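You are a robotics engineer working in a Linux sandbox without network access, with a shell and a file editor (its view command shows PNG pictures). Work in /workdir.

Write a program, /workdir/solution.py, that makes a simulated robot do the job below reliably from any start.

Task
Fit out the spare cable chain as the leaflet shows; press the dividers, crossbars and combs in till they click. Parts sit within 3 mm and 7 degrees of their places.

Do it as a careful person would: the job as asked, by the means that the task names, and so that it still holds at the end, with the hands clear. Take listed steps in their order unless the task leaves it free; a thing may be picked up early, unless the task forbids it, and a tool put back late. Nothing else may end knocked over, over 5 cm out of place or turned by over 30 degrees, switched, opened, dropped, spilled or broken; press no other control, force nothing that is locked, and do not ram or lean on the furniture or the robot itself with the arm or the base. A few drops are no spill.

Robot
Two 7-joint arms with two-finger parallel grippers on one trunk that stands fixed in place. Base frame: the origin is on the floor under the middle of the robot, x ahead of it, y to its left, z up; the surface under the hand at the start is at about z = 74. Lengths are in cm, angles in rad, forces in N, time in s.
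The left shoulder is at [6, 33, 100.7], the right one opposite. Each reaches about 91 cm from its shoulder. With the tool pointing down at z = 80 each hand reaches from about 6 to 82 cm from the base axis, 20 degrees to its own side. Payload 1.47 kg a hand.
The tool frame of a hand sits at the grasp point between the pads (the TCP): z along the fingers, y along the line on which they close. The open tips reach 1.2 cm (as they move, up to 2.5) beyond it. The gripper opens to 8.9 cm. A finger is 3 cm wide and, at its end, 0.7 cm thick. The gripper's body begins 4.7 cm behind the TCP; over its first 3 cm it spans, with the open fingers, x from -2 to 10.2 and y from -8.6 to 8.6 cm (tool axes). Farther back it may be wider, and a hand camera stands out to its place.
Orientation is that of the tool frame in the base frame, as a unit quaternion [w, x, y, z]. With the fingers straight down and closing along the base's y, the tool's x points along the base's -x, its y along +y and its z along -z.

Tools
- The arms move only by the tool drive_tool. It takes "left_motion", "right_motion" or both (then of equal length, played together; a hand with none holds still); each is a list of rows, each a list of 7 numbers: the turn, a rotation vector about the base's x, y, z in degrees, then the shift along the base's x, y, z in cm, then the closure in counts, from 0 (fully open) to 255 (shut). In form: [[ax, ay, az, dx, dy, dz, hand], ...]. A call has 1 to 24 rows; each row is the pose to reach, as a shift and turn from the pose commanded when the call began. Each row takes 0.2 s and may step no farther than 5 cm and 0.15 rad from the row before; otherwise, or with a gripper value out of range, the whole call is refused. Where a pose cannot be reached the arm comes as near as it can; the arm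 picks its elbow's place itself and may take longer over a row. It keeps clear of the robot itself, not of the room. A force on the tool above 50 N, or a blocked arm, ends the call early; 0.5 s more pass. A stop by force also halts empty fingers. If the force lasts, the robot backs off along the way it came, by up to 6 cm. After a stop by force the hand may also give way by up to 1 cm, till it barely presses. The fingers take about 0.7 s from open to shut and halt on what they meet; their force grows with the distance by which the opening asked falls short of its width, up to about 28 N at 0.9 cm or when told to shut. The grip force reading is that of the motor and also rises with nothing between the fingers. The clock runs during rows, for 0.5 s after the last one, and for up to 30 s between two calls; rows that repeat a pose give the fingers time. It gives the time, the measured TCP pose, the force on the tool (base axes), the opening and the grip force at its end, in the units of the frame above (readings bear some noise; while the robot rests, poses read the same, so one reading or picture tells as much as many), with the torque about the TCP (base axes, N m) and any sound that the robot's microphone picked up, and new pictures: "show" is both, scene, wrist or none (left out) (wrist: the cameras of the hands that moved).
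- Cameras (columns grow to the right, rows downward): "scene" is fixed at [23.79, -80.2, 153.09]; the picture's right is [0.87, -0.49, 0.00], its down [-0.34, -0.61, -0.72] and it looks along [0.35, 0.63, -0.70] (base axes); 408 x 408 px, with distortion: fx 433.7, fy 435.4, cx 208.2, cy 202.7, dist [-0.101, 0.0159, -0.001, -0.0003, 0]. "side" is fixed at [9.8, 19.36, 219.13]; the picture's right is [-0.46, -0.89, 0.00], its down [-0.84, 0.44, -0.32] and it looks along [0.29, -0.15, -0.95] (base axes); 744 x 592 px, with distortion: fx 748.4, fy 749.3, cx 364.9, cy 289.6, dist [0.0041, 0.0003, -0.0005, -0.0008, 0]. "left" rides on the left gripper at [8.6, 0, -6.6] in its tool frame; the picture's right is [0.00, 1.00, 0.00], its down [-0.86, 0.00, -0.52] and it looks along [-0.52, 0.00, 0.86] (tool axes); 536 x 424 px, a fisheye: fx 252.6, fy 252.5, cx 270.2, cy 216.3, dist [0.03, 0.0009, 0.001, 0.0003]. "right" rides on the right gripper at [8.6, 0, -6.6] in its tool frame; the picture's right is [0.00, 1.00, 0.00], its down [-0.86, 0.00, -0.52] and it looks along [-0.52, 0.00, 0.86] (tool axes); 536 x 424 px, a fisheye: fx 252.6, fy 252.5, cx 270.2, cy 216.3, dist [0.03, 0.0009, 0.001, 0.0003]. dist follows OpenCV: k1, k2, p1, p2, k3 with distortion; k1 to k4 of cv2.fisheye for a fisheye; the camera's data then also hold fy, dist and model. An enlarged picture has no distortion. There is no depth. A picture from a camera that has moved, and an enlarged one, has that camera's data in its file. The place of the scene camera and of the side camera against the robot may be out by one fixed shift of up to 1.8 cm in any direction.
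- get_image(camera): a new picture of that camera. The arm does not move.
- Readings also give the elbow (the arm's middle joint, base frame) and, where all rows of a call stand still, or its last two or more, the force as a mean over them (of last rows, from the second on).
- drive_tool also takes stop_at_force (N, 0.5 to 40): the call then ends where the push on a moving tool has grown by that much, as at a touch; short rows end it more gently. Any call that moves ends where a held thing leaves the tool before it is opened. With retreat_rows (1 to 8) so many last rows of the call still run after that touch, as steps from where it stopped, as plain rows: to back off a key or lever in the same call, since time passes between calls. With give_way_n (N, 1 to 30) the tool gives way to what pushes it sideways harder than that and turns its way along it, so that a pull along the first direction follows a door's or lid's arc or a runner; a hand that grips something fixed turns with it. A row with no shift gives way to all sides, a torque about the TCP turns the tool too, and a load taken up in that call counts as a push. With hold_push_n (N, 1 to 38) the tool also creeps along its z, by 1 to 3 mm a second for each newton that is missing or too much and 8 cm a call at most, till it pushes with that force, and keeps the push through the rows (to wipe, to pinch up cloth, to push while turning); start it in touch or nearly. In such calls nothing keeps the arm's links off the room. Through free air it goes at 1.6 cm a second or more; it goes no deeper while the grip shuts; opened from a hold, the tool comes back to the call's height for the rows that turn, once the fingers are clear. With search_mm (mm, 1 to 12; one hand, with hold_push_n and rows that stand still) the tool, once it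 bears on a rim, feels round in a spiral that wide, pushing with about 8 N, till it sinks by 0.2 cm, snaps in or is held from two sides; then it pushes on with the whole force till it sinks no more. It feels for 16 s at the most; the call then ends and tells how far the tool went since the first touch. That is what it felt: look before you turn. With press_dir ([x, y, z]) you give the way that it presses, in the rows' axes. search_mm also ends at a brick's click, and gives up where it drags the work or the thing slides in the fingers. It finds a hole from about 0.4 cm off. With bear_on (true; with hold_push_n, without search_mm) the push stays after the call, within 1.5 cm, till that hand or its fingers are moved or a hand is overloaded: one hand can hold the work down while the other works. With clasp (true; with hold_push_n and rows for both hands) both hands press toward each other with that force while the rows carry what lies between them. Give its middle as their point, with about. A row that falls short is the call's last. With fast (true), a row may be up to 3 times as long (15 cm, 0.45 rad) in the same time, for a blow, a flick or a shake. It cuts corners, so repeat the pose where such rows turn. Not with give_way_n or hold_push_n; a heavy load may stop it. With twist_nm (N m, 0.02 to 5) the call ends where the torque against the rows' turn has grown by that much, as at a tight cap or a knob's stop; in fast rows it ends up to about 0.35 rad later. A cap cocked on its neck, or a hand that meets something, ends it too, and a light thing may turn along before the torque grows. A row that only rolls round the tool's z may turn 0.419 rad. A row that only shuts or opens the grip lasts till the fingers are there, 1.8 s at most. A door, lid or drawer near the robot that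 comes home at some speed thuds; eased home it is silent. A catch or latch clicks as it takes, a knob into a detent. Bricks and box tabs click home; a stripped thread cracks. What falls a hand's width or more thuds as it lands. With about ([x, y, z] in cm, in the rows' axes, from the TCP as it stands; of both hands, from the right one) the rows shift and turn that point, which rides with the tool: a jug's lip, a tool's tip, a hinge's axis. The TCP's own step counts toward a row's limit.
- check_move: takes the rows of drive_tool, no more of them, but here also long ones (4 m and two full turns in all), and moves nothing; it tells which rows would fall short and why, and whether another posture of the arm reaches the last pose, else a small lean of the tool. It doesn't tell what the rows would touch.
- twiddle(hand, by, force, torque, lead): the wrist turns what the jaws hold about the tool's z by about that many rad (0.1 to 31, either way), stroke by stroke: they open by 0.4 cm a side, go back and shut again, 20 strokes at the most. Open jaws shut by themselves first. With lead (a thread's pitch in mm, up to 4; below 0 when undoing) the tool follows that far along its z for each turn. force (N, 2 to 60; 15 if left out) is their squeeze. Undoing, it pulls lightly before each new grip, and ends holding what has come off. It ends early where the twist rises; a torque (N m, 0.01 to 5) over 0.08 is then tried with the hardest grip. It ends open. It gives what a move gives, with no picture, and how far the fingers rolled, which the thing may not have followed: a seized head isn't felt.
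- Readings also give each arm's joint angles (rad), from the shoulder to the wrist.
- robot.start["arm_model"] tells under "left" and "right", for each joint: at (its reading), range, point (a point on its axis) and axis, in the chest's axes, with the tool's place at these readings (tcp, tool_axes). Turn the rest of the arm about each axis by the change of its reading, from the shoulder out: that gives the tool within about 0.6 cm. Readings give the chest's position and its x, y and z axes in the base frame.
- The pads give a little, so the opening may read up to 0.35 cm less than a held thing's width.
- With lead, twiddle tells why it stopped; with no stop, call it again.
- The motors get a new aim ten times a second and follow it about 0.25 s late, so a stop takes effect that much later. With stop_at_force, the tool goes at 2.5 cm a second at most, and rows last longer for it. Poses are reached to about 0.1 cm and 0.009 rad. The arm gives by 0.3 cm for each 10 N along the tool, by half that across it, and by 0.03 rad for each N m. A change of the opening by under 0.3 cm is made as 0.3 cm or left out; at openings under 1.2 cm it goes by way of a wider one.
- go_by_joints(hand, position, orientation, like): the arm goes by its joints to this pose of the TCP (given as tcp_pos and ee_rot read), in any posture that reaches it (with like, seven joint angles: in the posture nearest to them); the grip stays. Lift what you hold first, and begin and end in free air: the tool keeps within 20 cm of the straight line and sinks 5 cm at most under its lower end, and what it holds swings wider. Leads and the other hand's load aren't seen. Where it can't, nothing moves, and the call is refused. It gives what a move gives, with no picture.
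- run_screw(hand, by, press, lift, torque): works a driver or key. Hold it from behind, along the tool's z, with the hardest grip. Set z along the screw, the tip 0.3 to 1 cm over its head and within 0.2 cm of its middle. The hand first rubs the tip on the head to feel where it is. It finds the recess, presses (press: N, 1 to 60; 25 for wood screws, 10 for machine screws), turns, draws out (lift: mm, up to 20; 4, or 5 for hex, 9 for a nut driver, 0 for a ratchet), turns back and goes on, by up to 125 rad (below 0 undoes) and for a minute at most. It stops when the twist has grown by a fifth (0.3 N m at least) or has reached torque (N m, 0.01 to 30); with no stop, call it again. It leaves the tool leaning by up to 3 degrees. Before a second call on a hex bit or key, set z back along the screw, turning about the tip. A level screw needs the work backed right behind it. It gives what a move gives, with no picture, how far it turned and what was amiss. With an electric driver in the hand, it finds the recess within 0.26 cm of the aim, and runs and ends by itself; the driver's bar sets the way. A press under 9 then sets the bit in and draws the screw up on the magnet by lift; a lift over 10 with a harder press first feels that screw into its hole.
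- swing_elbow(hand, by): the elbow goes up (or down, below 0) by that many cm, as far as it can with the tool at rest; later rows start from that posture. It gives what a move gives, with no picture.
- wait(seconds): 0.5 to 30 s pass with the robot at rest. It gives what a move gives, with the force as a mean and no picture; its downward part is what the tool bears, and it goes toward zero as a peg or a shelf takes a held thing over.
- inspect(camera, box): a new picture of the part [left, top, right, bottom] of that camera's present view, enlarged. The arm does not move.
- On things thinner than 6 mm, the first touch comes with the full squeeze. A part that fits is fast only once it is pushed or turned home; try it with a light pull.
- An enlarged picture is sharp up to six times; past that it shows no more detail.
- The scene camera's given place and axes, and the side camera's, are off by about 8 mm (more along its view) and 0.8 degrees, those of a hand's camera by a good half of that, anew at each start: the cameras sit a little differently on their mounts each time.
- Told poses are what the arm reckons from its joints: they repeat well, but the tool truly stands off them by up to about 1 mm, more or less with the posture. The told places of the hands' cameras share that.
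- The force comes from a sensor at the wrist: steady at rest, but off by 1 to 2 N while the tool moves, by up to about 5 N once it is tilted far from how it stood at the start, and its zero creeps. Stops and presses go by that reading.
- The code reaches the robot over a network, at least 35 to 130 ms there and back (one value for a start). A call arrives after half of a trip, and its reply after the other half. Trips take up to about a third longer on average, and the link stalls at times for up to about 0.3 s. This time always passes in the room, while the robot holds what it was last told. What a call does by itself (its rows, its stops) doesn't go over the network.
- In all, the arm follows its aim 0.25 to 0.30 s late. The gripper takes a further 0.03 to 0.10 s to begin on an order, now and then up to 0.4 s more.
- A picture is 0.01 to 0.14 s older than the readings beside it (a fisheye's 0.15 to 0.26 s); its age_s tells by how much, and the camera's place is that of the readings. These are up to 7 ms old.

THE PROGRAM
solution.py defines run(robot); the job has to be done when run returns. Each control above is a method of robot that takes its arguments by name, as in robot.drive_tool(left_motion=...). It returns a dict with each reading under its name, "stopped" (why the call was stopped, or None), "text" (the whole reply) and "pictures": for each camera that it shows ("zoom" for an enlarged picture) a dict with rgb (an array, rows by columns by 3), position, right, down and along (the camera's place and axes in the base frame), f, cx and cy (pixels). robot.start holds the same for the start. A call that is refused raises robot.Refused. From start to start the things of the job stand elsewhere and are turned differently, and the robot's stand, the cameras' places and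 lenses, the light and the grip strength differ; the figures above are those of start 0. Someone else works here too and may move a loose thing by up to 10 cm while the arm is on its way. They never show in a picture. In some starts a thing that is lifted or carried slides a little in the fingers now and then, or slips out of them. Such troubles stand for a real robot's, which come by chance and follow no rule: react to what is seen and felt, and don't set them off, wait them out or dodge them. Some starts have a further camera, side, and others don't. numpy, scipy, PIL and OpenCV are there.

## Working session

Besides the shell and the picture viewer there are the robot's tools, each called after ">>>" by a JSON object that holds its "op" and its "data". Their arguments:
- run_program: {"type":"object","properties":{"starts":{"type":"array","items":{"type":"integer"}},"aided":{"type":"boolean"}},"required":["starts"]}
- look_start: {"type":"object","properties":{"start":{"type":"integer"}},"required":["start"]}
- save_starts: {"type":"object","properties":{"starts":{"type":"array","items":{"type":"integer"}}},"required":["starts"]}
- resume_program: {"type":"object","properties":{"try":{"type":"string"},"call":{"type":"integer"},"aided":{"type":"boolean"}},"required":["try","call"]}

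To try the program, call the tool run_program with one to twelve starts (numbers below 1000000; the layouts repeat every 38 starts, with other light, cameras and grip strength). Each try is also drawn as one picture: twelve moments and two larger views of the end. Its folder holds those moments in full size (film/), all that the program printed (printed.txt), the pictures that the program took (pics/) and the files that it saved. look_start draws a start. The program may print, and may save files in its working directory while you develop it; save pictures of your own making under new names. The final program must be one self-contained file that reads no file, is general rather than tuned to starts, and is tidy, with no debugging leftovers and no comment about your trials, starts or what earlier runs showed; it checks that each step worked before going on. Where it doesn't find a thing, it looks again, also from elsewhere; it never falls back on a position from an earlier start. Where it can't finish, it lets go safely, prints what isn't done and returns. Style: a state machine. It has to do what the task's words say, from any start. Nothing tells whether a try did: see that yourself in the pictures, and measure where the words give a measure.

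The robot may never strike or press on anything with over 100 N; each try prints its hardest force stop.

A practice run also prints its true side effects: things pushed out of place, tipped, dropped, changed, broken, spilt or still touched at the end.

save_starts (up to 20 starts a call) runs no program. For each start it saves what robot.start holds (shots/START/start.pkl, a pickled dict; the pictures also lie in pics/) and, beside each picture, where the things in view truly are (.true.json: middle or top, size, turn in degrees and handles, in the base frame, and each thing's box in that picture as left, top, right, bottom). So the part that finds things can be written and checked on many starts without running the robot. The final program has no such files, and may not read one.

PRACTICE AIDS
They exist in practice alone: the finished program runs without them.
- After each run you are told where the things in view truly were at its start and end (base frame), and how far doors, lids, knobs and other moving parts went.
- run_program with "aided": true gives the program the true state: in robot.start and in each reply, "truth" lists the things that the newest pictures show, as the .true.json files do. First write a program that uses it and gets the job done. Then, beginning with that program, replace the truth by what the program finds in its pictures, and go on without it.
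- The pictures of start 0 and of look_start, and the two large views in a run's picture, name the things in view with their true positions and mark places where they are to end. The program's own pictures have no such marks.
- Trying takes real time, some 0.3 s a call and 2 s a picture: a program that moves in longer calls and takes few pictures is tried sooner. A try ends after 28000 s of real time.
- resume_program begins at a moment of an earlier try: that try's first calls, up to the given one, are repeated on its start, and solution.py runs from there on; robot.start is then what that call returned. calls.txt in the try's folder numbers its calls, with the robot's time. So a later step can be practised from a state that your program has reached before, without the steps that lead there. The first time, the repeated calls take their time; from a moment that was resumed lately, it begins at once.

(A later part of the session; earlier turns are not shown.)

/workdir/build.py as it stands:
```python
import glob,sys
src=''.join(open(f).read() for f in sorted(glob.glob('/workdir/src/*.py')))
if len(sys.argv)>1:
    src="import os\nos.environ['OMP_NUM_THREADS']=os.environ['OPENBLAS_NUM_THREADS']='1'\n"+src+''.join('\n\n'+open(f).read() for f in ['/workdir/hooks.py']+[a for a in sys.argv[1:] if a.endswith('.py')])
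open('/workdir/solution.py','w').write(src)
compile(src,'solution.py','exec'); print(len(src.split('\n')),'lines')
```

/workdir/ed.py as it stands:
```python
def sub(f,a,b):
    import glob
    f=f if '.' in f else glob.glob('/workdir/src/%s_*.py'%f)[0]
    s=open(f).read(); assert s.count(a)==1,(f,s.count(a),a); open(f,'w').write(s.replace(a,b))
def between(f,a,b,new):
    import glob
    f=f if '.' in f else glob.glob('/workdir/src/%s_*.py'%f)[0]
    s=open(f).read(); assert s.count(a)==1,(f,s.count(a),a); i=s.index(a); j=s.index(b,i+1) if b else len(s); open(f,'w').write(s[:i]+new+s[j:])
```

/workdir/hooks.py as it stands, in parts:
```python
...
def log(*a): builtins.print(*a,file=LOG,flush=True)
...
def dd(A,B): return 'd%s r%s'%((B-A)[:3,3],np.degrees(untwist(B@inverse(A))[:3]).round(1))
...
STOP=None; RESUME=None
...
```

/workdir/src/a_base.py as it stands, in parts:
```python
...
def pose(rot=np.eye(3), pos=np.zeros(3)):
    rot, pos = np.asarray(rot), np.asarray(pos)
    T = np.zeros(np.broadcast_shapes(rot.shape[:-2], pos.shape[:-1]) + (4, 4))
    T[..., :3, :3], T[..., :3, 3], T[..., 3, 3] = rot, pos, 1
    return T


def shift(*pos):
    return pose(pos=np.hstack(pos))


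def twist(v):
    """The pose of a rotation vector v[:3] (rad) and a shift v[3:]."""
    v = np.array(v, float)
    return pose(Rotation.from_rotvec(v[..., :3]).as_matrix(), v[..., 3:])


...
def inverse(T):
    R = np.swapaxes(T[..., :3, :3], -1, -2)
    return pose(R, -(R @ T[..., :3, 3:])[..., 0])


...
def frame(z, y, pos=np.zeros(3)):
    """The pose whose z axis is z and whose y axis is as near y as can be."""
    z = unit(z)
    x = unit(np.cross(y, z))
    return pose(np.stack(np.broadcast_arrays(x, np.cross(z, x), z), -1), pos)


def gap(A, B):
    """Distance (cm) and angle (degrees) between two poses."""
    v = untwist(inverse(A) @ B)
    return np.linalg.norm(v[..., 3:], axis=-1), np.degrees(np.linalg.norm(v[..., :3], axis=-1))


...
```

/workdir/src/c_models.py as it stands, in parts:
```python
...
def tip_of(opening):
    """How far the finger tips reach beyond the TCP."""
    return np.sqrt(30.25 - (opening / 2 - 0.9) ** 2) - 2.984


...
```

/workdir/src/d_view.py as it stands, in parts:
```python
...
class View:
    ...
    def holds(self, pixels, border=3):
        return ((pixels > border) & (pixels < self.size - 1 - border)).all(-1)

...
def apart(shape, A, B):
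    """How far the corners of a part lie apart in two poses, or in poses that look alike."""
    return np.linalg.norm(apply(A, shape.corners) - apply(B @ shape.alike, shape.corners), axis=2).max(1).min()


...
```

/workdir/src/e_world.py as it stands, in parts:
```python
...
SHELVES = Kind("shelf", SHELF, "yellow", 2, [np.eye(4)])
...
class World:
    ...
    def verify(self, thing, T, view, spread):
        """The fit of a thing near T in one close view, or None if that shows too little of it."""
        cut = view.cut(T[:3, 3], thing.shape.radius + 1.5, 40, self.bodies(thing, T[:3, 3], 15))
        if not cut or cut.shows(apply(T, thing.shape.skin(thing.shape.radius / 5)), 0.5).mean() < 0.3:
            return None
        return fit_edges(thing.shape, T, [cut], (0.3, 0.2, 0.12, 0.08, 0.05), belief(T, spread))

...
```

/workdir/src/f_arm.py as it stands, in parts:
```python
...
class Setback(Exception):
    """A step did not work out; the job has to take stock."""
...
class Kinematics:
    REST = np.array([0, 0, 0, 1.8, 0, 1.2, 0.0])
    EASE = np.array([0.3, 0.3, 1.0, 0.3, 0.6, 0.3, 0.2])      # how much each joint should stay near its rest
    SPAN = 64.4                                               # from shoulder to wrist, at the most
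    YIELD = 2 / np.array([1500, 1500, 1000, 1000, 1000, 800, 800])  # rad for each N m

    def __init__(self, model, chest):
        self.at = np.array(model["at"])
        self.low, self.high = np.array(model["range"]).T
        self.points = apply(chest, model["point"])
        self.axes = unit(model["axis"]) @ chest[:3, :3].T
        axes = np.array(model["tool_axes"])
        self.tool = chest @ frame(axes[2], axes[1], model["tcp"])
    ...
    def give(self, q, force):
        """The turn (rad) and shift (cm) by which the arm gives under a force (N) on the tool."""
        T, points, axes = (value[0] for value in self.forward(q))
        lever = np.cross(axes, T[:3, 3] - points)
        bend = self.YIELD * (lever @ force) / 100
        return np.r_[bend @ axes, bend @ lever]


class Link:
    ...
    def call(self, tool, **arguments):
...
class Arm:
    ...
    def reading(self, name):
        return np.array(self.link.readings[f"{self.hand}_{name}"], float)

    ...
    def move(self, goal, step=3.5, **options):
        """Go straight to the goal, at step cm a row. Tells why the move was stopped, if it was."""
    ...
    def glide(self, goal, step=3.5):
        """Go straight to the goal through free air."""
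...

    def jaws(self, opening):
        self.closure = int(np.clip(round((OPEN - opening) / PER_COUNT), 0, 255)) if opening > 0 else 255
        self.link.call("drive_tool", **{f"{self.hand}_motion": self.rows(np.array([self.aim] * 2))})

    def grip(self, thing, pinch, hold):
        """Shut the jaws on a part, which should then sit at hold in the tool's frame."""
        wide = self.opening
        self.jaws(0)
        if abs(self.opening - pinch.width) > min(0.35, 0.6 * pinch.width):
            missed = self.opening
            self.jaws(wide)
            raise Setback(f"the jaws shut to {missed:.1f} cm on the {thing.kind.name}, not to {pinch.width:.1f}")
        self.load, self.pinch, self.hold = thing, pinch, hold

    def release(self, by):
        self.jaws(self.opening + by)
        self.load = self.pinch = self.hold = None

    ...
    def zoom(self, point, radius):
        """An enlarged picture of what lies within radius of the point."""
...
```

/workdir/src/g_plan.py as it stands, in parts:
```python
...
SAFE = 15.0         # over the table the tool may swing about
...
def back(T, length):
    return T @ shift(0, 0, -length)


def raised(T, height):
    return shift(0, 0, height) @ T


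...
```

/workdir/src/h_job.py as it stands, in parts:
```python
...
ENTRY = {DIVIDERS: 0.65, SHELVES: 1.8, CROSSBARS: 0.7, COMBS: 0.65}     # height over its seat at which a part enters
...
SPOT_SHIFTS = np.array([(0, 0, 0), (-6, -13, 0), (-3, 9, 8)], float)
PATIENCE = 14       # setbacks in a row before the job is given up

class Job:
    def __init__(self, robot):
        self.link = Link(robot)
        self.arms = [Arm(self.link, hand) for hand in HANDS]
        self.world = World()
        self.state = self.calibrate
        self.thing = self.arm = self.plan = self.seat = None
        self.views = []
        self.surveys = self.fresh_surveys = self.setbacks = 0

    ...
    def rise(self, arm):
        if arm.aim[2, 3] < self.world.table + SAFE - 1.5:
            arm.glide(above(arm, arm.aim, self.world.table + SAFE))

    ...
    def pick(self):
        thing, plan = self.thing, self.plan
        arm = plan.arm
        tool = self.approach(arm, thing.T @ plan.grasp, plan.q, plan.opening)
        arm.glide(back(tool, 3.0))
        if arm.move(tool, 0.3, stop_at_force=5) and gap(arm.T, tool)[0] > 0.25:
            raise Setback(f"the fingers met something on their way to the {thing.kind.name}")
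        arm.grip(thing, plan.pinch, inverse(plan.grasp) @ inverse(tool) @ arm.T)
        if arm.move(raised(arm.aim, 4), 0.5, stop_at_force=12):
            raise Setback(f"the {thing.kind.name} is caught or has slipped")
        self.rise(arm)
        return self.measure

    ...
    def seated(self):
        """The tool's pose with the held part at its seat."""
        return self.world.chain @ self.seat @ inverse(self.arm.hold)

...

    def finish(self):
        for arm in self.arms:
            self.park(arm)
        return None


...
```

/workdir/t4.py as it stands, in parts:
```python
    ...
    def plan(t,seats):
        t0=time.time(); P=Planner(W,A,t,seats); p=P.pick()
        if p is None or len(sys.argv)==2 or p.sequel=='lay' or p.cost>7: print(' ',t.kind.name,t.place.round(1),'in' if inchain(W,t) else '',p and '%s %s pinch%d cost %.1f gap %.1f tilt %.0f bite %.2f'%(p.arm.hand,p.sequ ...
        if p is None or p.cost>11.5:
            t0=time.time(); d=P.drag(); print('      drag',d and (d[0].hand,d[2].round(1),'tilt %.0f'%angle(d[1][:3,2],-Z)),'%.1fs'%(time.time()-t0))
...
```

>>> {"op": "resume_program", "data": {"try": "014_start13", "call": 110, "aided": true}}

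```text
start 13: the program crashed; ended at 153 s after 30 calls; force stops 0; side effects: none; picture: runs/015_start13/film.png
truly, at the start (base frame, cm): chain shelf middle [69.3, -28.0, 76.1], turned -95.0 degrees; chain shelf middle [68.7, -34.6, 76.1], turned -95.0 degrees; chain divider middle [44.0, 4.2, 74.4], turned -150.0 degrees; chain divider middle [30.6, -17.1, 74.4], turned -103.0 degrees; chain divider middle [77.3, -5.5, 74.4], turned -3.0 degrees; chain divider middle [59.9, -48.2, 74.4], turned 62.0 degrees; chain crossbar middle [34.1, 25.8, 74.7], turned 72.0 degrees; chain crossbar middle [45.8, 31.1, 74.7], turned 179.0 degrees; chain crossbar middle [58.1, 41.7, 74.7], turned 57.0 degrees; chain crossbar middle [77.7, 25.0, 74.7], turned 96.0 degrees; chain crossbar middle [62.4, 25.7, 74.7], turned -83.0 degrees; tie comb middle [72.9, 15.6, 74.6], turned -87.0 degrees; tie comb middle [70.6, -16.9, 74.6], turned 67.0 degrees; divider holder middle [62.2, -30.7, 74.9], turned -95.0 degrees; comb holder middle [71.0, 0.0, 74.8], turned -90.0 degrees
truly, at the end (base frame, cm): chain shelf middle [69.3, -28.0, 76.1], turned -95.0 degrees; chain shelf middle [68.7, -34.6, 76.1], turned -95.0 degrees; chain divider middle [58.3, 6.2, 76.8], turned -90.0 degrees; chain divider middle [30.6, -17.1, 74.4], turned -103.0 degrees; chain divider middle [77.3, -5.5, 74.4], turned -3.0 degrees; chain divider middle [59.9, -48.2, 74.4], turned 62.0 degrees; chain crossbar middle [34.1, 25.8, 74.7], turned 72.0 degrees; chain crossbar middle [45.8, 31.1, 74.7], turned 179.0 degrees; chain crossbar middle [58.1, 41.7, 74.7], turned 57.0 degrees; chain crossbar middle [77.7, 25.0, 74.7], turned 96.0 degrees; chain crossbar middle [62.4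, 25.7, 74.7], turned -83.0 degrees; tie comb middle [72.9, 15.6, 74.6], turned -87.0 degrees; tie comb middle [70.6, -16.9, 74.6], turned 67.0 degrees; comb holder middle [71.0, 0.0, 74.8], turned -90.0 degrees; cable chain leaflet middle [91.1, -0.8, 87.3], turned -88.0 degrees; divider holder middle [62.2, -30.7, 74.9], turned -95.0 degrees
Traceback (most recent call last):
  File "solution.py", line 2176, in run
    try: job.run()
         ~~~~~~~^^
  File "solution.py", line 1784, in run
    self.state = self.state()
                 ~~~~~~~~~~^^
  File "solution.py", line 2167, in g
    return f(self)
  File "solution.py", line 2194, in insert
    a.release(1.0); show(self,'open'); a.glide(back(a.aim,7)); a.zoom((self.world.chain@self.seat)[:3,3],5)
                    ~~~~^^^^^^^^^^^^^
  File "solution.py", line 2184, in show
    log(tag,'over seat',dd(self.seated(),a.T),'give',dd(a.aim,a.T),'model',a.joints.give(a.q,F)[3:],np.degrees(a.joints.give(a.q,F)[:3]),'F',F,'M',a.reading('moment'),'w',a.opening,'clicks',self.link.clicks)
                           ~~~~~~~~~~~^^
  File "solution.py", line 2041, in seated
    return self.world.chain @ self.seat @ inverse(self.arm.hold)
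                                          ~~~~~~~^^^^^^^^^^^^^^^
  File "solution.py", line 58, in inverse
    R = np.swapaxes(T[..., :3, :3], -1, -2)
                    ~^^^^^^^^^^^^^
TypeError: 'NoneType' object is not subscriptable
```

```bash
cd /workdir; d=$(ls -d runs/* | tail -1); echo $d; grep -v "pic \|wait" $d/log.txt | cut -c1-300 | tail -50
```

```text
runs/015_start13
    refit_chain True 0.89 n333 moved [ 0.21 -0.22  0.21] now [56.57 -0.11 74.  ] r[ 0.  -0.  -0.1] (0.2s)
    see 0.69 n118 d[ 0.02 -0.   -0.03] r[0.2 0.  0.1] hold [-0.05  0.    2.34] truth-d [-0.08  0.16  0.03] tilt 0 (0.1s)
#116 128 drive r 2  [58.38, 6.17, 82.31] F [0.4, -0.3, 0.5] w 0.38 25.5 
    refit_chain True 0.83 n330 moved [-0.    0.03  0.04] now [56.57 -0.09 74.05] r[-0.  -0.  -0.1] (0.1s)
== insert divider call 118 cpu 1 setbacks 0
#119 131 drive r 1  [58.33, 6.16, 80.1] F [-0.1, -0.2, 0.2] w 0.38 26.3 
hover over seat d[-0.    0.01  1.  ] r[ 0.1 -0.1  0.1] give d[-0.    0.01 -0.05] r[ 0.1 -0.1  0.1] model [ 0.01 -0.02 -0.  ] [-0.02  0.   -0.02] F [-0.1 -0.3  0.1] M [ 0.06 -0.01 -0.01] w 0.38 clicks 0
#121 134 drive r 12 {'stop_at_force': 5} [58.35, 6.14, 79.57] F [-0.3, -0.2, 0.4] w 0.38 26.1 stopped in row 10 (right hand): the force on the tool changed by as much as was asked; the commanded pose now lies on the row's line, as far along as the tool got
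touch over seat d[-0.   -0.01  0.5 ] r[ 0.1 -0.1  0.1] give d[-0.   -0.01  0.07] r[ 0.1 -0.1  0.1] model [0.   0.02 0.03] [ 0.02 -0.02  0.01] F [-0.3 -0.1  0.5] M [ 0.02 -0.03  0.  ] w 0.38 clicks 0
#123 136 drive r 1  [58.28, 6.06, 79.4] F [2.8, 1.7, 0.6] w 0.38 25.9 
press0 over seat d[-0.07 -0.1   0.26] r[ 0.1 -0.   0. ] give d[0.07 0.02 0.15] r[ 0.4 -0.3  0. ] model [0.18 0.07 0.22] [ 0.19 -0.3  -0.04] F [2.8 1.6 0.5] M [ 0.07 -0.16  0.01] w 0.38 clicks 0
#125 138 drive r 1  [58.29, 6.05, 79.29] F [2.9, 2.0, 2.4] w 0.38 25.4 
press1 over seat d[-0.06 -0.11  0.15] r[0.3 0.1 0. ] give d[0.23 0.12 0.36] r[ 0.7 -0.5  0. ] model [0.25 0.18 0.42] [ 0.36 -0.48 -0.01] F [2.7 2.  2.6] M [ 0.06 -0.14  0.02] w 0.38 clicks 0
#127 140 drive r 1  [58.29, 6.05, 79.29] F [4.8, 3.3, 4.9] w 0.38 25.2 
press2 over seat d[-0.06 -0.11  0.15] r[0.1 0.3 0. ] give d[0.38 0.24 0.67] r[ 0.8 -0.6  0. ] model [0.47 0.27 0.75] [ 0.61 -0.86 -0.06] F [4.8 3.  4.9] M [ 0.17 -0.16  0.02] w 0.38 clicks 0
#129 142 drive r 1  [58.26, 6.06, 79.28] F [7.2, 4.9, 7.0] w 0.38 25.7 
press3 over seat d[-0.09 -0.11  0.14] r[ 0.1 -0.   0. ] give d[0.5  0.35 0.98] r[ 1.  -1.2  0. ] model [0.67 0.45 1.11] [ 0.93 -1.27 -0.05] F [6.9 4.8 7.3] M [ 0.21 -0.22  0.02] w 0.38 clicks 0
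#131 144 drive r 1  [58.26, 6.06, 79.27] F [8.3, 5.7, 11.0] w 0.38 26.1 
press4 over seat d[-0.1  -0.1   0.13] r[0.1 0.1 0. ] give d[0.64 0.48 1.29] r[ 1.2 -1.4  0. ] model [0.89 0.6  1.52] [ 1.23 -1.69 -0.06] F [ 8.   5.5 11. ] M [ 0.27 -0.31  0.02] w 0.38 clicks 0
#133 146 drive r 1  [58.25, 6.06, 79.26] F [8.0, 5.3, 13.9] w 0.38 25.6 
press5 over seat d[-0.1  -0.1   0.12] r[0.1 0.1 0. ] give d[0.79 0.59 1.6 ] r[ 1.4 -1.7  0. ] model [1.07 0.68 1.83] [ 1.44 -2.   -0.1 ] F [ 8.3  5.3 14.4] M [ 0.21 -0.31  0.03] w 0.38 clicks 0
#135 148 drive r 1  [58.25, 6.06, 79.24] F [8.7, 6.1, 17.5] w 0.38 25.5  heard: snap
press6 over seat d[-0.07 -0.06  0.02] r[ 0.1 -0.2  0. ] give d[0.97 0.75 1.81] r[ 1.7 -2.3  0. ] model [1.19 0.9  2.12] [ 1.75 -2.32 -0.04] F [10.6  8.  15.4] M [ 0.3  -0.35  0.  ] w 0.38 clicks 1
#137 150 drive r 1  [58.31, 6.11, 79.16] F [10.0, 7.1, 15.4] w 0.38 25.9 
relax over seat d[-0.04 -0.05  0.02] r[0.1 0.4 0.1] give d[-0.04 -0.05  0.02] r[0.1 0.4 0.1] model [1.18 0.84 2.06] [ 1.68 -2.27 -0.06] F [10.1  7.3 15.4] M [ 0.2  -0.3   0.02] w 0.38 clicks 1
#139 152 drive r 2  [58.32, 6.1, 79.15] F [-0.1, 0.0, 0.1] w 1.4 0.2 
Traceback (most recent call last):
  File "solution.py", line 2176, in run
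    try: job.run()
         ~~~~~~~^^
  File "solution.py", line 1784, in run
    self.state = self.state()
                 ~~~~~~~~~~^^
  File "solution.py", line 2167, in g
    return f(self)
  File "solution.py", line 2194, in insert
    a.release(1.0); show(self,'open'); a.glide(back(a.aim,7)); a.zoom((self.world.chain@self.seat)[:3,3],5)
                    ~~~~^^^^^^^^^^^^^
  File "solution.py", line 2184, in show
    log(tag,'over seat',dd(self.seated(),a.T),'give',dd(a.aim,a.T),'model',a.joints.give(a.q,F)[3:],np.degrees(a.joints.give(a.q,F)[:3]),'F',F,'M',a.reading('moment'),'w',a.opening,'clicks',self.link.clicks)
                           ~~~~~~~~~~~^^
  File "solution.py", line 2041, in seated
    return self.world.chain @ self.seat @ inverse(self.arm.hold)
                                          ~~~~~~~^^^^^^^^^^^^^^^
  File "solution.py", line 58, in inverse
    R = np.swapaxes(T[..., :3, :3], -1, -2)
                    ~^^^^^^^^^^^^^
TypeError: 'NoneType' object is not subscriptable

END cpu 1 calls 140 pics 3 clicks 1
```

```bash
cd /workdir; sed -i 's|YIELD = 2 / np.array|YIELD = 1.7 / np.array|' src/f_arm.py; cat > x.py <<'EOF'
RESUME='/workdir/runs/015_start13/st/0118_insert.pkl'
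def show(self,tag):
    a=self.arm; r=self.link.call('wait',seconds=0.5); F=a.reading('force')
    log(tag,'over seat',dd(self.goal,a.T),'give',dd(a.aim,a.T),'model',a.joints.give(a.q,F)[3:],np.degrees(a.joints.give(a.q,F)[:3]),'F',F,'M',a.reading('moment'),'w',a.opening,'clicks',self.link.clicks)
def bear(a,F,gain=.8):
    g=gain*a.joints.give(a.q,np.array(F)-a.reading('force'))
    a.move(pose(Rotation.from_rotvec(-g[:3]).as_matrix()@a.aim[:3,:3],a.aim[:3,3]-g[3:]))
def insert(self):
    a=self.arm; goal=self.goal=self.seated(); e=ENTRY[self.thing.kind]
    for off in ((0.2,0.15),(-0.25,-0.1),(-0.05,-0.3)):
        g=shift(*off,0)@goal
        a.glide(raised(g,e+0.4)); show(self,'hover')
        a.move(raised(g,-0.1),0.1,stop_at_force=5); show(self,'touch')
        a.move(a.aim,hold_push_n=8,search_mm=5,press_dir=[0,0,-1]); show(self,'search')
        if off[1]==-0.3: break
        a.move(raised(a.aim,2)); show(self,'out'); a.aim=a.T
    for k in (8,12,16,20,24,28):
        bear(a,[0,0,k]); show(self,'press%d'%k)
        if self.link.clicks: break
    for k in range(2): bear(a,[0,0,1]); show(self,'relax')
    a.release(1.0); show(self,'open'); a.glide(back(a.aim,7)); a.zoom((self.world.chain@self.seat)[:3,3],5)
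    return None
Job.insert=insert
EOF
python build.py x.py
```

```text
2204 lines
```

>>> {"op": "resume_program", "data": {"try": "015_start13", "call": 118}}

```text
start 13: the program ran to its end; ended at 189 s after 34 calls; force stops 0; side effects: none; picture: runs/016_start13/film.png
truly, at the start (base frame, cm): chain shelf middle [69.3, -28.0, 76.1], turned -95.0 degrees; chain shelf middle [68.7, -34.6, 76.1], turned -95.0 degrees; chain divider middle [44.0, 4.2, 74.4], turned -150.0 degrees; chain divider middle [30.6, -17.1, 74.4], turned -103.0 degrees; chain divider middle [77.3, -5.5, 74.4], turned -3.0 degrees; chain divider middle [59.9, -48.2, 74.4], turned 62.0 degrees; chain crossbar middle [34.1, 25.8, 74.7], turned 72.0 degrees; chain crossbar middle [45.8, 31.1, 74.7], turned 179.0 degrees; chain crossbar middle [58.1, 41.7, 74.7], turned 57.0 degrees; chain crossbar middle [77.7, 25.0, 74.7], turned 96.0 degrees; chain crossbar middle [62.4, 25.7, 74.7], turned -83.0 degrees; tie comb middle [72.9, 15.6, 74.6], turned -87.0 degrees; tie comb middle [70.6, -16.9, 74.6], turned 67.0 degrees; divider holder middle [62.2, -30.7, 74.9], turned -95.0 degrees; comb holder middle [71.0, 0.0, 74.8], turned -90.0 degrees
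truly, at the end (base frame, cm): chain shelf middle [69.3, -28.0, 76.1], turned -95.0 degrees; chain shelf middle [68.7, -34.6, 76.1], turned -95.0 degrees; chain divider middle [58.3, 6.2, 76.8], turned -90.0 degrees; chain divider middle [30.6, -17.1, 74.4], turned -103.0 degrees; chain divider middle [77.3, -5.5, 74.4], turned -3.0 degrees; chain divider middle [59.9, -48.2, 74.4], turned 62.0 degrees; chain crossbar middle [34.1, 25.8, 74.7], turned 72.0 degrees; chain crossbar middle [45.8, 31.1, 74.7], turned 179.0 degrees; chain crossbar middle [58.1, 41.7, 74.7], turned 57.0 degrees; chain crossbar middle [77.7, 25.0, 74.7], turned 96.0 degrees; chain crossbar middle [62.4, 25.7, 74.7], turned -83.0 degrees; tie comb middle [72.9, 15.6, 74.6], turned -87.0 degrees; tie comb middle [70.6, -16.9, 74.6], turned 67.0 degrees; comb holder middle [71.0, 0.0, 74.8], turned -90.0 degrees; cable chain leaflet middle [91.1, -0.8, 87.3], turned -88.0 degrees; divider holder middle [62.2, -30.7, 74.9], turned -95.0 degrees
Not done: 4 x divider
Not done: 2 x shelf
Not done: 5 x crossbar
Not done: 2 x comb
```

```bash
cd /workdir; d=$(ls -d runs/* | tail -1); echo $d; grep -v "pic \|wait" $d/log.txt | cut -c1-400 | grep -v "drive r 1  " | tail -50
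```

```text
runs/016_start13
== insert divider call 118 cpu 0 setbacks 0
hover over seat d[0.23 0.17 1.01] r[ 0.1 -0.1  0.1] give d[ 0.03  0.02 -0.04] r[ 0.1 -0.1  0.1] model [ 0.02 -0.04  0.  ] [-0.02 -0.01 -0.03] F [ 0.1 -0.4  0.1] M [ 0.06  0.02 -0.01] w 0.38 clicks 0
#121 134 drive r 12 {'stop_at_force': 5} [58.61, 6.32, 79.77] F [0.1, -0.2, 0.4] w 0.38 25.6 stopped in row 9 (right hand): the force on the tool changed by as much as was asked; the commanded pose now lies on the row's line, as far along as the tool got
touch over seat d[0.21 0.08 0.63] r[ 0.1 -0.1  0.1] give d[ 0.01 -0.07  0.  ] r[ 0.1 -0.1  0.1] model [0.03 0.   0.05] [ 0.03 -0.05 -0.01] F [ 0.  -0.2  0.7] M [ 0.02  0.02 -0.01] w 0.38 clicks 0
#123 153 drive r 1 {'hold_push_n': 8, 'search_mm': 5, 'press_dir': [0, 0, -1]} [58.3, 6.07, 79.21] F [-0.1, -0.1, 3.5] w 0.38 25.4 stopped in row 1 (right hand): it sank and bears again, or is held from two sides; the commanded pose is now the measured one the right tool went since the first touch: [-0.36, -0.28, -0.54]
search over seat d[-0.05 -0.09  0.07] r[ 0.5 -0.7  0. ] give d[0. 0. 0.] r[0. 0. 0.] model [0.13 0.1  0.27] [ 0.19 -0.26 -0.  ] F [0.1 0.1 3.4] M [0.06 0.03 0.  ] w 0.38 clicks 0
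out over seat d[-0.02 -0.06  2.07] r[ 0.5 -0.7 -0.1] give d[0.03 0.03 0.  ] r[ 0.   0.  -0.2] model [ 0.02 -0.03 -0.  ] [-0.02 -0.01 -0.03] F [ 0.2 -0.3  0. ] M [ 0.06  0.03 -0.01] w 0.38 clicks 0
hover over seat d[-0.22 -0.16  1.03] r[ 0.2  0.1 -0.1] give d[ 0.03 -0.06 -0.02] r[ 0.2  0.1 -0.1] model [-0.01 -0.01 -0.02] [-0.02  0.02 -0.  ] F [-0.2 -0.2 -0.1] M [ 0.03 -0.02  0.  ] w 0.38 clicks 0
#129 160 drive r 12 {'stop_at_force': 5} [58.14, 6.05, 79.7] F [0.0, -0.2, 0.7] w 0.38 25.6 stopped in row 10 (right hand): the force on the tool changed by as much as was asked; the commanded pose now lies on the row's line, as far along as the tool got
touch over seat d[-0.2  -0.11  0.56] r[ 0.2  0.1 -0.1] give d[ 0.05 -0.01  0.  ] r[ 0.2  0.1 -0.1] model [ 0.02 -0.    0.03] [ 0.02 -0.04 -0.01] F [ 0.1 -0.1  0.4] M [0.04 0.03 0.  ] w 0.38 clicks 0
#131 164 drive r 1 {'hold_push_n': 8, 'search_mm': 5, 'press_dir': [0, 0, -1]} [58.36, 6.09, 79.1] F [0.6, 0.2, 0.9] w 0.38 25.9 stopped in row 1 (right hand): it sank and bears again, or is held from two sides; the commanded pose is now the measured one the right tool went since the first touch: [0.18, 0.03, -0.6] heard: snap
search over seat d[ 0.01 -0.07 -0.04] r[0.2 0.1 0. ] give d[0. 0. 0.] r[0. 0. 0.] model [0.03 0.01 0.04] [ 0.03 -0.04 -0.01] F [ 0.  -0.1  0.6] M [ 0.06 -0.01 -0.02] w 0.38 clicks 1
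out over seat d[-0.07 -0.11  1.77] r[ 0.1 -0.   0.1] give d[-0.08 -0.04 -0.19] r[-0.1 -0.1  0.1] model [ 0.01 -0.01 -0.01] [-0.01  0.   -0.01] F [ 0.1 -0.1 -0.1] M [0.03 0.01 0.  ] w 0.38 clicks 1
hover over seat d[-0.04 -0.33  1.  ] r[ 0.1 -0.   0.1] give d[ 0.01 -0.03 -0.05] r[ 0.1 -0.   0.1] model [0.02 0.01 0.04] [ 0.03 -0.04 -0.  ] F [0.2 0.1 0.4] M [0.   0.04 0.  ] w 0.38 clicks 1
#138 174 drive r 12 {'stop_at_force': 5} [58.32, 5.86, 79.7] F [-0.1, -0.2, 0.6] w 0.38 25.5 stopped in row 9 (right hand): the force on the tool changed by as much as was asked; the commanded pose now lies on the row's line, as far along as the tool got
touch over seat d[-0.02 -0.3   0.56] r[ 0.1 -0.   0.1] give d[0.03 0.   0.  ] r[ 0.1 -0.   0.1] model [ 0.02 -0.    0.03] [ 0.01 -0.03 -0.01] F [-0.1 -0.2  0.5] M [0.03 0.01 0.  ] w 0.38 clicks 1
#140 178 drive r 1 {'hold_push_n': 8, 'search_mm': 5, 'press_dir': [0, 0, -1]} [58.35, 6.12, 79.1] F [-0.3, 0.1, 0.8] w 0.38 25.7 stopped in row 1 (right hand): it sank and bears again, or is held from two sides; the commanded pose is now the measured one the right tool went since the first touch: [-0.03, 0.22, -0.6] heard: snap
search over seat d[-0.   -0.04 -0.04] r[-0.3  0.3  0.1] give d[0. 0. 0.] r[-0.1 -0.1 -0. ] model [0.   0.   0.01] [ 0.   -0.01 -0.  ] F [-0.1 -0.1  0.2] M [0.04 0.01 0.  ] w 0.38 clicks 2
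press8 over seat d[-0.   -0.03 -0.04] r[-0.4  0.2  0.1] give d[0.23 0.19 0.49] r[ 0.2 -0.6 -0. ] model [0.24 0.2  0.51] [ 0.38 -0.49  0.  ] F [0.6 0.6 6.1] M [ 0.07 -0.02  0.  ] w 0.38 clicks 2
relax over seat d[-0.   -0.04 -0.04] r[-0.3  0.3  0.1] give d[0.06 0.04 0.14] r[ 0.  -0.2 -0. ] model [0.12 0.14 0.28] [ 0.23 -0.27  0.02] F [0.6 0.9 3. ] M [0.03 0.04 0.01] w 0.38 clicks 2
relax over seat d[ 0.01 -0.02 -0.04] r[-0.6  0.4  0.1] give d[ 0.01 -0.03 -0.02] r[-0.4  0.  -0. ] model [ 0.02 -0.08  0.01] [-0.07  0.02 -0.05] F [-1.6 -2.1  1.6] M [-0.01  0.03  0.01] w 0.38 clicks 2
#148 186 drive r 2  [58.38, 6.21, 79.09] F [-0.1, -0.1, 0.2] w 1.4 0.1 
open over seat d[ 0.04  0.05 -0.03] r[-0.3  0.3  0.1] give d[ 0.04  0.04 -0.01] r[-0.1 -0.  -0. ] model [-0.    0.02  0.01] [ 0.02 -0.01  0.01] F [-0.1  0.1  0.2] M [-0.01 -0.02  0.  ] w 1.4 clicks 2
#150 188 drive r 3  [58.3, 6.13, 86.07] F [0.1, -0.2, -0.1] w 1.4 0.0 
!! Not done: 4 x divider
!! Not done: 2 x shelf
!! Not done: 5 x crossbar
!! Not done: 2 x comb
END cpu 0 calls 152 pics 1 clicks 2
```

```bash
cd /workdir; python - <<'EOF'
from ed import *
sub('h','inverse(plan.grasp) @ inverse(tool) @ arm.T','inverse(arm.T) @ tool @ inverse(plan.grasp)')
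between('h','    def insert(self):','    def finish(self):','''    def proud(self):
        """How high the held part is over its seat."""
        return (self.arm.T @ self.arm.hold - self.world.chain @ self.seat)[2, 3]

    def clicked(self):
        return self.link.clicks > self.clicks

    def insert(self):
        """Lower the part into its place, and feel for that if it comes down on the rim."""
        arm, goal = self.arm, self.seated()
        arm.glide(raised(goal, ENTRY[self.thing.kind] + 0.4))
        self.clicks = self.link.clicks
        arm.move(raised(goal, -0.2), 0.12, stop_at_force=5)
        if self.proud() > 0.35:
            arm.move(arm.aim, hold_push_n=8, search_mm=5, press_dir=[0, 0, -1])
        if self.proud() > 0.35 and not self.clicked():
            raise Setback(f"the {self.thing.kind.name} does not go in")
        return self.let_go if self.thing.kind is SHELVES else self.press

    def force_home(self):
        """Press straight down, harder and harder, till there is a click or the tool slips."""
        arm, start = self.arm, self.arm.T
        for force in PRESSES:
            if self.clicked() or gap(start, arm.T)[0] > 0.6:
                break
            arm.bear(force)
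        arm.bear(0)
        arm.aim = arm.T

    def press(self):
        self.force_home()
        return self.let_go

    def let_go(self):
        arm = self.arm
        self.thing.T = self.world.chain @ self.seat
        arm.release(0.6)
        arm.glide(back(arm.aim, 2.5), 1.0)
        return self.check

    def check(self):
        """See that the part sits in its place, and that it has clicked."""
        arm, thing = self.arm, self.thing
        arm.glide(raised(arm.aim, 5))
        fit = self.world.verify(thing, thing.T, arm.zoom(thing.place, thing.shape.radius + 1.5), [0.05] * 3 + [0.15] * 3)
        if fit and (fit.score < 0.4 or apart(thing.shape, fit.T, thing.T) > 0.45) and not self.clicked():
            raise Setback(f"the {thing.kind.name} is not in its place")
        if thing.kind is not SHELVES and not self.clicked():
            return self.push
        thing.seat, self.setbacks = self.seat, 0
        return self.choose

    def push(self):
        """Press a part that stands in its place home with the shut finger tips."""
        arm, thing = self.arm, self.thing
        top = thing.place + Z * thing.shape.corners[:, 2].max()
        tool = back(frame(-Z, arm.aim[:3, 1], top), tip_of(0))
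        arm.jaws(0)
        arm.glide(raised(tool, 3))
        arm.glide(raised(tool, 0.8))
        if arm.move(raised(tool, -0.3), 0.12, stop_at_force=5):
            self.force_home()
        arm.glide(raised(arm.aim, 2.5))
        if not self.clicked():
            raise Setback(f"the {thing.kind.name} does not click")
        return self.check

    # -- states: after a setback, and at the end ------------------------------
    def recover(self):
        """Draw back, and go on from whatever is the case."""
        for arm in self.arms:
            arm.aim = arm.T
            if arm.load and not arm.holds(arm.pinch) and arm.opening < 0.15:
                self.world.things.remove(arm.load)
                arm.load = self.thing = None
                self.fresh_surveys = 1
            if arm.aim[2, 3] < self.world.table + SAFE - 1.5:
                arm.glide(raised(arm.aim, 2) if arm.load else back(arm.aim, 3), 1.0)
                self.rise(arm)
        if self.arm and self.arm.load:
            return self.measure if self.thing.setbacks % 3 else self.lay
        return self.locate if self.thing in self.world.things and self.thing.setbacks % 2 else self.choose

    def review(self):
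        return self.finish

''')
sub('h','PATIENCE = 14 ','PRESSES = (8, 14, 19, 24, 28, 32, 36)   # N\nPATIENCE = 14 ')
sub('h','self.surveys = self.fresh_surveys = self.setbacks = 0','self.surveys = self.fresh_surveys = self.setbacks = self.clicks = 0')
sub('f','''    def jaws(self, opening):''','''    def bear(self, force):
        """Move the aim so that the tool, which rests on something, bears on it straight down with that force."""
        give = 0.85 * self.joints.give(self.q, force * Z - self.reading("force"))
        self.move(pose(twist(-give)[:3, :3] @ self.aim[:3, :3], self.aim[:3, 3] - give[3:]), 1.0)

    def jaws(self, opening):''')
sub('f','''        if abs(self.opening - pinch.width) > min(0.35, 0.6 * pinch.width):
            missed''','''        if not self.holds(pinch):
            missed''')
sub('f','''        if abs(self.opening - pinch.width) > min(0.35, 0.6 * pinch.width):
            raise''','''        if not self.holds(pinch):
            raise''')
sub('f','''    def grip(self,''','''    def holds(self, pinch):
        return abs(self.opening - pinch.width) < min(0.35, 0.6 * pinch.width)

    def grip(self,''')
EOF
python build.py dev
cat > lg.sh <<'EOF'
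#!/bin/bash
# lg.sh RUN [all]  : condensed log
d=$(ls -d /workdir/runs/$1* | tail -1)
if [ -z "$2" ]; then grep -v "^#" $d/log.txt | cut -c1-230; else awk -v a=$2 -v b=$3 '/^#[0-9]/{n=substr($1,2)+0} n>=a&&n<=b' $d/log.txt | grep -v " pic " | sed 's/stopped in row \([0-9]*\) ([a-z]* hand): /STOP\1 /; s/the force on the tool changed by as much as was asked.*got/force/; s/; the commanded pose is now the measured one//; s/.stop_at_force./sf/' | cut -c1-260; fi
EOF
chmod +x lg.sh
```

```text
2265 lines
```

>>> {"op": "run_program", "data": {"starts": [13], "aided": true}}

```text
start 13: the program ran to its end; ended at 5051 s after 4214 calls; force stops 0; side effects: none; picture: runs/017_start13/film.png
truly, at the start (base frame, cm): chain shelf middle [69.3, -28.0, 76.1], turned -95.0 degrees; chain shelf middle [68.7, -34.6, 76.1], turned -95.0 degrees; chain divider middle [44.0, 4.2, 74.4], turned -150.0 degrees; chain divider middle [30.6, -17.1, 74.4], turned -103.0 degrees; chain divider middle [77.3, -5.5, 74.4], turned -3.0 degrees; chain divider middle [59.9, -48.2, 74.4], turned 62.0 degrees; chain crossbar middle [34.1, 25.8, 74.7], turned 72.0 degrees; chain crossbar middle [45.8, 31.1, 74.7], turned 179.0 degrees; chain crossbar middle [58.1, 41.7, 74.7], turned 57.0 degrees; chain crossbar middle [77.7, 25.0, 74.7], turned 96.0 degrees; chain crossbar middle [62.4, 25.7, 74.7], turned -83.0 degrees; tie comb middle [72.9, 15.6, 74.6], turned -87.0 degrees; tie comb middle [70.6, -16.9, 74.6], turned 67.0 degrees; divider holder middle [62.2, -30.7, 74.9], turned -95.0 degrees; comb holder middle [71.0, 0.0, 74.8], turned -90.0 degrees
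truly, at the end (base frame, cm): chain shelf middle [56.9, 2.8, 74.6], turned 90.0 degrees; chain shelf middle [56.5, 6.2, 77.5], turned -90.0 degrees; chain divider middle [58.3, -6.2, 76.8], turned -90.0 degrees; chain divider middle [58.3, 6.2, 76.9], turned 90.0 degrees; chain divider middle [54.7, -6.2, 76.8], turned 90.0 degrees; chain divider middle [54.7, 6.2, 76.9], turned -90.0 degrees; chain crossbar middle [34.1, 25.8, 74.7], turned 72.0 degrees; chain crossbar middle [36.1, -0.1, 74.7], turned 60.0 degrees; chain crossbar middle [58.1, 41.7, 74.7], turned 57.0 degrees; chain crossbar middle [77.7, 25.0, 74.7], turned 96.0 degrees; chain crossbar middle [62.4, 25.7, 74.7], turned -83.0 degrees; tie comb middle [72.9, 15.6, 74.6], turned -87.0 degrees; tie comb middle [70.6, -16.9, 74.6], turned 67.0 degrees; comb holder middle [71.0, 0.0, 74.8], turned -90.0 degrees; cable chain leaflet middle [91.1, -0.8, 87.3], turned -88.0 degrees; divider holder middle [62.2, -30.7, 74.9], turned -95.0 degrees
locate: the divider is not where it was
insert: the shelf does not go in
pick: the jaws shut to 0.0 cm on the shelf, not to 2.4
carry: the left arm was stopped: stopped (left hand): the held thing left the tool; the commanded pose is now the measured one
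pick: the shelf does not lie as it did
pick: the shelf does not lie as it did
pick: the shelf does not lie as it did
pick: the shelf does not lie as it did
pick: the shelf does not lie as it did
carry: the right arm was stopped: stopped (right hand): the held thing left the tool; the commanded pose is now the measured one
carry: the right arm was stopped: stopped (right hand): the held thing left the tool; the commanded pose is now the measured one
drag: the finger tip missed the shelf
drag: the shelf does not lie as it did
drag: the shelf does not lie as it did
drag: the shelf does not lie as it did
Not done: 1 x shelf
Not done: 5 x crossbar
Not done: 2 x comb
```

```bash
cd /workdir; ./lg.sh 017 | sed -n '1,400p' | grep -v "== choose\|== decide\|== carry\|== align\|== let_go\|== press\|== measure" | sed 's/ cpu [0-9]* setbacks/ sb/; s/([0-9.]*s)//; s/now .*//' | cut -c1-170 | sed -n '20,150p'
```

```text
== locate divider call 129 sb 0
    refit_chain False 0.00 n0 moved [-0. -0.  0.] 
    relocate True 0.77 d[-0.04 -0.02  0.14] r[0.  0.  0.6] at [ 59.92 -48.28  74.53] tilt 97 truth-d [-0.02  0.08 -0.13] tilt 97 
    pick right pass pinch0 cost 4.4 gap 1.3 tilt 7 bite 0.93 
== pick divider call 139 sb 0
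    verify 0.79 n231 d[ 0.01 -0.04 -0.03] r[-0.2 -0.3 -0.5] truth-d [-0.03  0.11 -0.1 ] tilt 97 
    see 0.84 n242 d[ 0.   -0.02  0.06] r[ 0.1  0.2 -0. ] hold [2.41 0.   2.  ] truth-d [ 0.01  0.1  -0.02] tilt 97 
== hand_over divider call 151 sb 0
    see 0.87 n242 d[ 0.   -0.01 -0.02] r[ 0.8 -0.   0. ] hold [ 2.41 -0.01  1.98] truth-d [ 0.    0.03 -0.07] tilt 70 
    see 0.73 n160 d[-0.08  0.01  0.05] r[ 0.5 -0.3  0. ] hold [-0.08  0.01  2.42] truth-d [0.06 0.   0.13] tilt 70 
    refit_chain True 0.82 n322 moved [-0.14  0.12 -0.08] 
    see 0.67 n152 d[-0.02 -0.01  0.02] r[-0.7  0.2 -0. ] hold [-0.1  -0.    2.44] truth-d [ 0.09 -0.12  0.08] tilt 1 
    refit_chain True 0.83 n322 moved [ 0.01 -0.01 -0.04] 
== insert divider call 176 sb 0
== check divider call 186 sb 0
    verify 0.88 n228 d[-0.02  0.05  0.02] r[0.4 0.3 0.4] truth-d [ 0.07 -0.11  0.09] tilt 0 
== locate divider call 189 sb 0
    refit_chain True 0.92 n201 moved [-0.09  0.02 -0.07] 
    relocate True 0.79 d[0.07 0.07 0.  ] r[  91.2 -153.5   21.9] at [43.91  4.26 74.36] tilt 97 truth-d [ 0.09 -0.06  0.04] tilt 97 
    pick right pass pinch0 cost 4.3 gap 1.3 tilt 7 bite 0.93 
== pick divider call 197 sb 0
    verify 0.61 n231 d[ 0.05  0.04 -0.  ] r[0.  0.  0.1] truth-d [ 0.04 -0.09  0.04] tilt 97 
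    see 0.79 n241 d[-0.16 -0.02 -0.09] r[-1.7  0.4 -0.1] hold [1.97 0.01 1.96] truth-d [ 0.01  0.02 -0.13] tilt 97 
== hand_over divider call 211 sb 0
    see 0.75 n242 d[-0.   -0.01  0.01] r[-0.  -0.   0.1] hold [ 1.97 -0.01  1.97] truth-d [-0.09  0.02 -0.08] tilt 70 
    see 0.74 n164 d[0.09 0.01 0.16] r[  0.7 -10.8  -0.2] hold [0.09 0.01 2.88] truth-d [ 0.17  0.01 -0.09] tilt 70 
    refit_chain True 0.92 n347 moved [ 0.06 -0.01  0.05] 
    see 0.71 n164 d[ 0.05 -0.    0.02] r[-0.1  1.9  0.1] hold [0.14 0.01 2.9 ] truth-d [0.04 0.15 0.1 ] tilt 11 
    refit_chain True 0.89 n342 moved [ 0.04 -0.03  0.01] 
== insert divider call 237 sb 0
== check divider call 251 sb 0
    verify 0.85 n193 d[-0.04  0.07  0.02] r[ 1.4  0.3 -0.7] truth-d [ 0.07 -0.12  0.18] tilt 0 
== push divider call 254 sb 0
== check divider call 265 sb 0
    verify 0.89 n236 d[-0.05  0.05  0.  ] r[ 0.5  0.1 -1. ] truth-d [ 0.07 -0.09  0.1 ] tilt 0 
== locate crossbar call 268 sb 0
    refit_chain False 0.00 n0 moved [ 0. -0.  0.] 
    relocate True 0.97 d[ 0.04  0.03 -0.02] r[-0.  0.  0.] at [45.71 31.09 74.62] tilt 0 truth-d [0.09 0.01 0.08] tilt 0 
    pick left lay pinch0 cost 8.9 gap 1.3 tilt 0 bite 1.13 
== pick crossbar call 275 sb 0
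    verify 0.97 n190 d[ 0.05 -0.07 -0.03] r[-0.1  0.2 -0.1] truth-d [0.04 0.08 0.11] tilt 0 
    see 0.83 n196 d[-0.03  0.02 -0.03] r[-0.2 -0.3 -0.1] hold [-2.11 -0.    1.92] truth-d [0.08 0.1  0.17] tilt 0 
== lay crossbar call 287 sb 0
== locate divider call 292 sb 0.5
    refit_chain False 0.79 n38 moved [ 0. -0.  0.] 
    relocate False 0.67 d[0. 0. 0.] r[0. 0. 0.] at [45.56 28.56 74.39] tilt 97 truth-d [  9.14 -22.36   2.41] tilt 0 
    refit_chain True 0.86 n132 moved [-0.14 -0.03 -0.  ] 
    relocate False 0.67 d[0. 0. 0.] r[0. 0. 0.] at [45.56 28.56 74.39] tilt 97 truth-d [  9.14 -22.36   2.41] tilt 0 
    update ('[56.36  0.03 73.95] r[0.  0.  0.1]', 15, '') 
!! locate: the divider is not where it was
== recover divider call 306 sb 1.5
== survey  call 306 sb 1.5
    update ('[56.36  0.03 73.95] r[0.  0.  0.1]', 16, 'leafl [91.2 -0.4 74. ] 0.78 | divid [ 62.4 -30.7  74. ] 0.83 | comb  [71.1 -0.  73.9] 0.76 | shelf [ 68.7 -34.6  76
== locate divider call 355 sb 1.5
    refit_chain False 0.00 n0 moved [-0.  0. -0.] 
    relocate True 0.81 d[ 0.1  -0.15  0.01] r[ 0.   0.  -0.9] at [77.36 -5.64 74.42] tilt 97 truth-d [-0.06  0.14 -0.02] tilt 97 
    pick right lay pinch0 cost 12.2 gap 0.8 tilt 52 bite 0.78 
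    drag ('right', array([ 0.4, -0.9,  0. ]), 'tilt 30') 
== drag divider call 362 sb 1.5
    verify 0.78 n270 d[0.02 0.05 0.04] r[ 0.2  0.  -0.2] truth-d [-0.08  0.09 -0.06] tilt 97 
== locate divider call 374 sb 2.0
    refit_chain False 0.00 n0 moved [-0.  0. -0.] 
    relocate True 0.84 d[-0.37  0.84 -0.01] r[ 0.   0.  -0.3] at [77.37 -5.64 74.41] tilt 97 truth-d [ 0.03  0.14 -0.01] tilt 97 
    pick right lay pinch0 cost 12.1 gap 0.8 tilt 52 bite 0.78 
    drag ('right', array([ 0.4, -0.9,  0. ]), 'tilt 30') 
== drag divider call 382 sb 2.0
    verify 0.89 n214 d[-0.01  0.02  0.01] r[0.3 0.3 0.1] truth-d [ 0.04  0.11 -0.02] tilt 97 
== locate divider call 394 sb 2.5
    refit_chain False 0.00 n0 moved [-0.  0. -0.] 
    relocate True 0.85 d[-0.29  0.8   0.  ] r[-0.  -0.   0.1] at [77.37 -5.63 74.42] tilt 97 truth-d [ 0.03  0.13 -0.02] tilt 97 
    pick right lay pinch0 cost 12.2 gap 0.8 tilt 52 bite 0.78 
    drag ('right', array([ 0.4, -0.9,  0. ]), 'tilt 30') 
== drag divider call 402 sb 2.5
    verify 0.90 n214 d[ 0. -0.  0.] r[ 0.3  0.3 -0.1] truth-d [ 0.03  0.13 -0.02] tilt 97 
== locate divider call 412 sb 3.0
    refit_chain False 0.00 n0 moved [-0.  0. -0.] 
    relocate True 0.84 d[-0.35  0.89  0.  ] r[-0.  -0.  -0.1] at [77.37 -5.62 74.42] tilt 97 truth-d [ 0.03  0.12 -0.02] tilt 97 
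    pick right lay pinch0 cost 12.1 gap 0.8 tilt 52 bite 0.78 
    drag ('right', array([ 0.4, -0.9,  0. ]), 'tilt 30') 
== drag divider call 420 sb 3.0
    verify 0.90 n214 d[ 0.02 -0.02 -0.01] r[0.4 0.3 0. ] truth-d [ 0.01  0.14 -0.  ] tilt 97 
== locate divider call 432 sb 3.5
    refit_chain False 0.00 n0 moved [-0.  0. -0.] 
    relocate True 0.86 d[-0.32  0.8   0.  ] r[0.  0.  0.1] at [77.39 -5.64 74.42] tilt 97 truth-d [ 0.01  0.14 -0.02] tilt 97 
    pick right lay pinch0 cost 12.2 gap 0.8 tilt 52 bite 0.78 
    drag ('right', array([ 0.4, -0.9,  0. ]), 'tilt 30') 
== drag divider call 440 sb 3.5
    verify 0.90 n214 d[0.01 0.05 0.01] r[0.3 0.3 0. ] truth-d [-0.    0.09 -0.02] tilt 97 
== locate divider call 451 sb 4.0
    refit_chain False 0.00 n0 moved [-0.  0. -0.] 
    relocate True 0.85 d[-0.35  0.92 -0.  ] r[ 0.  0. -0.] at [77.41 -5.62 74.42] tilt 97 truth-d [-0.01  0.12 -0.02] tilt 97 
    pick right lay pinch0 cost 12.2 gap 0.8 tilt 52 bite 0.78 
    drag ('right', array([ 0.4, -0.9,  0. ]), 'tilt 30') 
== drag divider call 459 sb 4.0
    verify 0.90 n214 d[-0.01 -0.01 -0.  ] r[0.3 0.2 0. ] truth-d [-0.    0.13 -0.02] tilt 97 
== locate divider call 471 sb 4.5
    refit_chain False 0.00 n0 moved [-0.  0. -0.] 
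    relocate True 0.85 d[-0.42  0.84  0.  ] r[-0.  -0.   0.1] at [77.39 -5.61 74.42] tilt 97 truth-d [ 0.01  0.11 -0.02] tilt 97 
    pick right lay pinch0 cost 12.2 gap 0.8 tilt 52 bite 0.78 
    drag ('right', array([ 0.4, -0.9,  0. ]), 'tilt 30') 
== drag divider call 479 sb 4.5
    verify 0.90 n219 d[ 0.03 -0.03 -0.  ] r[ 0.3  0.3 -0. ] truth-d [-0.01  0.14 -0.02] tilt 97 
== locate divider call 490 sb 5.0
    refit_chain False 0.00 n0 moved [-0.  0. -0.] 
    relocate True 0.86 d[-0.31  0.88 -0.  ] r[-0.  0.  0.] at [77.43 -5.62 74.41] tilt 97 truth-d [-0.03  0.12 -0.01] tilt 97 
    pick right lay pinch0 cost 12.2 gap 0.8 tilt 52 bite 0.78 
    drag ('right', array([-0., -1.,  0.]), 'tilt 30') 
== drag divider call 498 sb 5.0
    verify 0.90 n214 d[-0.03  0.04  0.01] r[ 0.3  0.2 -0. ] truth-d [-0.01  0.08 -0.02] tilt 97 
== locate divider call 509 sb 5.5
    refit_chain False 0.00 n0 moved [-0.  0. -0.] 
    relocate True 0.86 d[ 0.03  0.98 -0.  ] r[-0. -0. -0.] at [77.44 -5.59 74.41] tilt 97 truth-d [-0.04  0.09 -0.01] tilt 97 
    pick right lay pinch0 cost 12.2 gap 0.8 tilt 52 bite 0.78 
    drag ('right', array([-0., -1.,  0.]), 'tilt 30') 
== drag divider call 517 sb 5.5
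    verify 0.90 n219 d[ 0.   -0.04 -0.01] r[ 0.3  0.2 -0. ] truth-d [-0.04  0.12 -0.  ] tilt 97 
== locate divider call 527 sb 6.0
    refit_chain False 0.00 n0 moved [-0.  0. -0.] 
    relocate True 0.86 d[-0.02  1.11  0.  ] r[ 0.   0.  -0.3] at [77.45 -5.51 74.41] tilt 97 truth-d [-0.05  0.11 -0.01] tilt 97 
    pick right lay pinch0 cost 12.1 gap 0.8 tilt 52 bite 0.78 
    drag ('right', array([ 0.4, -0.9,  0. ]), 'tilt 30') 
== drag divider call 537 sb 6.0
    verify 0.90 n214 d[0.01 0.02 0.  ] r[0.3 0.2 0. ] truth-d [-0.06  0.1  -0.02] tilt 97 
== locate divider call 548 sb 6.5
    refit_chain False 0.00 n0 moved [-0.  0. -0.] 
    relocate True 0.85 d[-0.34  0.83  0.  ] r[-0. -0.  0.] at [77.44 -5.5  74.42] tilt 97 truth-d [ 0.06  0.1  -0.02] tilt 97 
    pick right lay pinch0 cost 12.2 gap 0.8 tilt 52 bite 0.78 
    drag ('right', array([ 0.4, -0.9,  0. ]), 'tilt 30') 
== drag divider call 557 sb 6.5
    verify 0.90 n214 d[ 0.03 -0.   -0.  ] r[ 0.3  0.3 -0.1] truth-d [ 0.03  0.1  -0.01] tilt 97 
== locate divider call 568 sb 7.0
```

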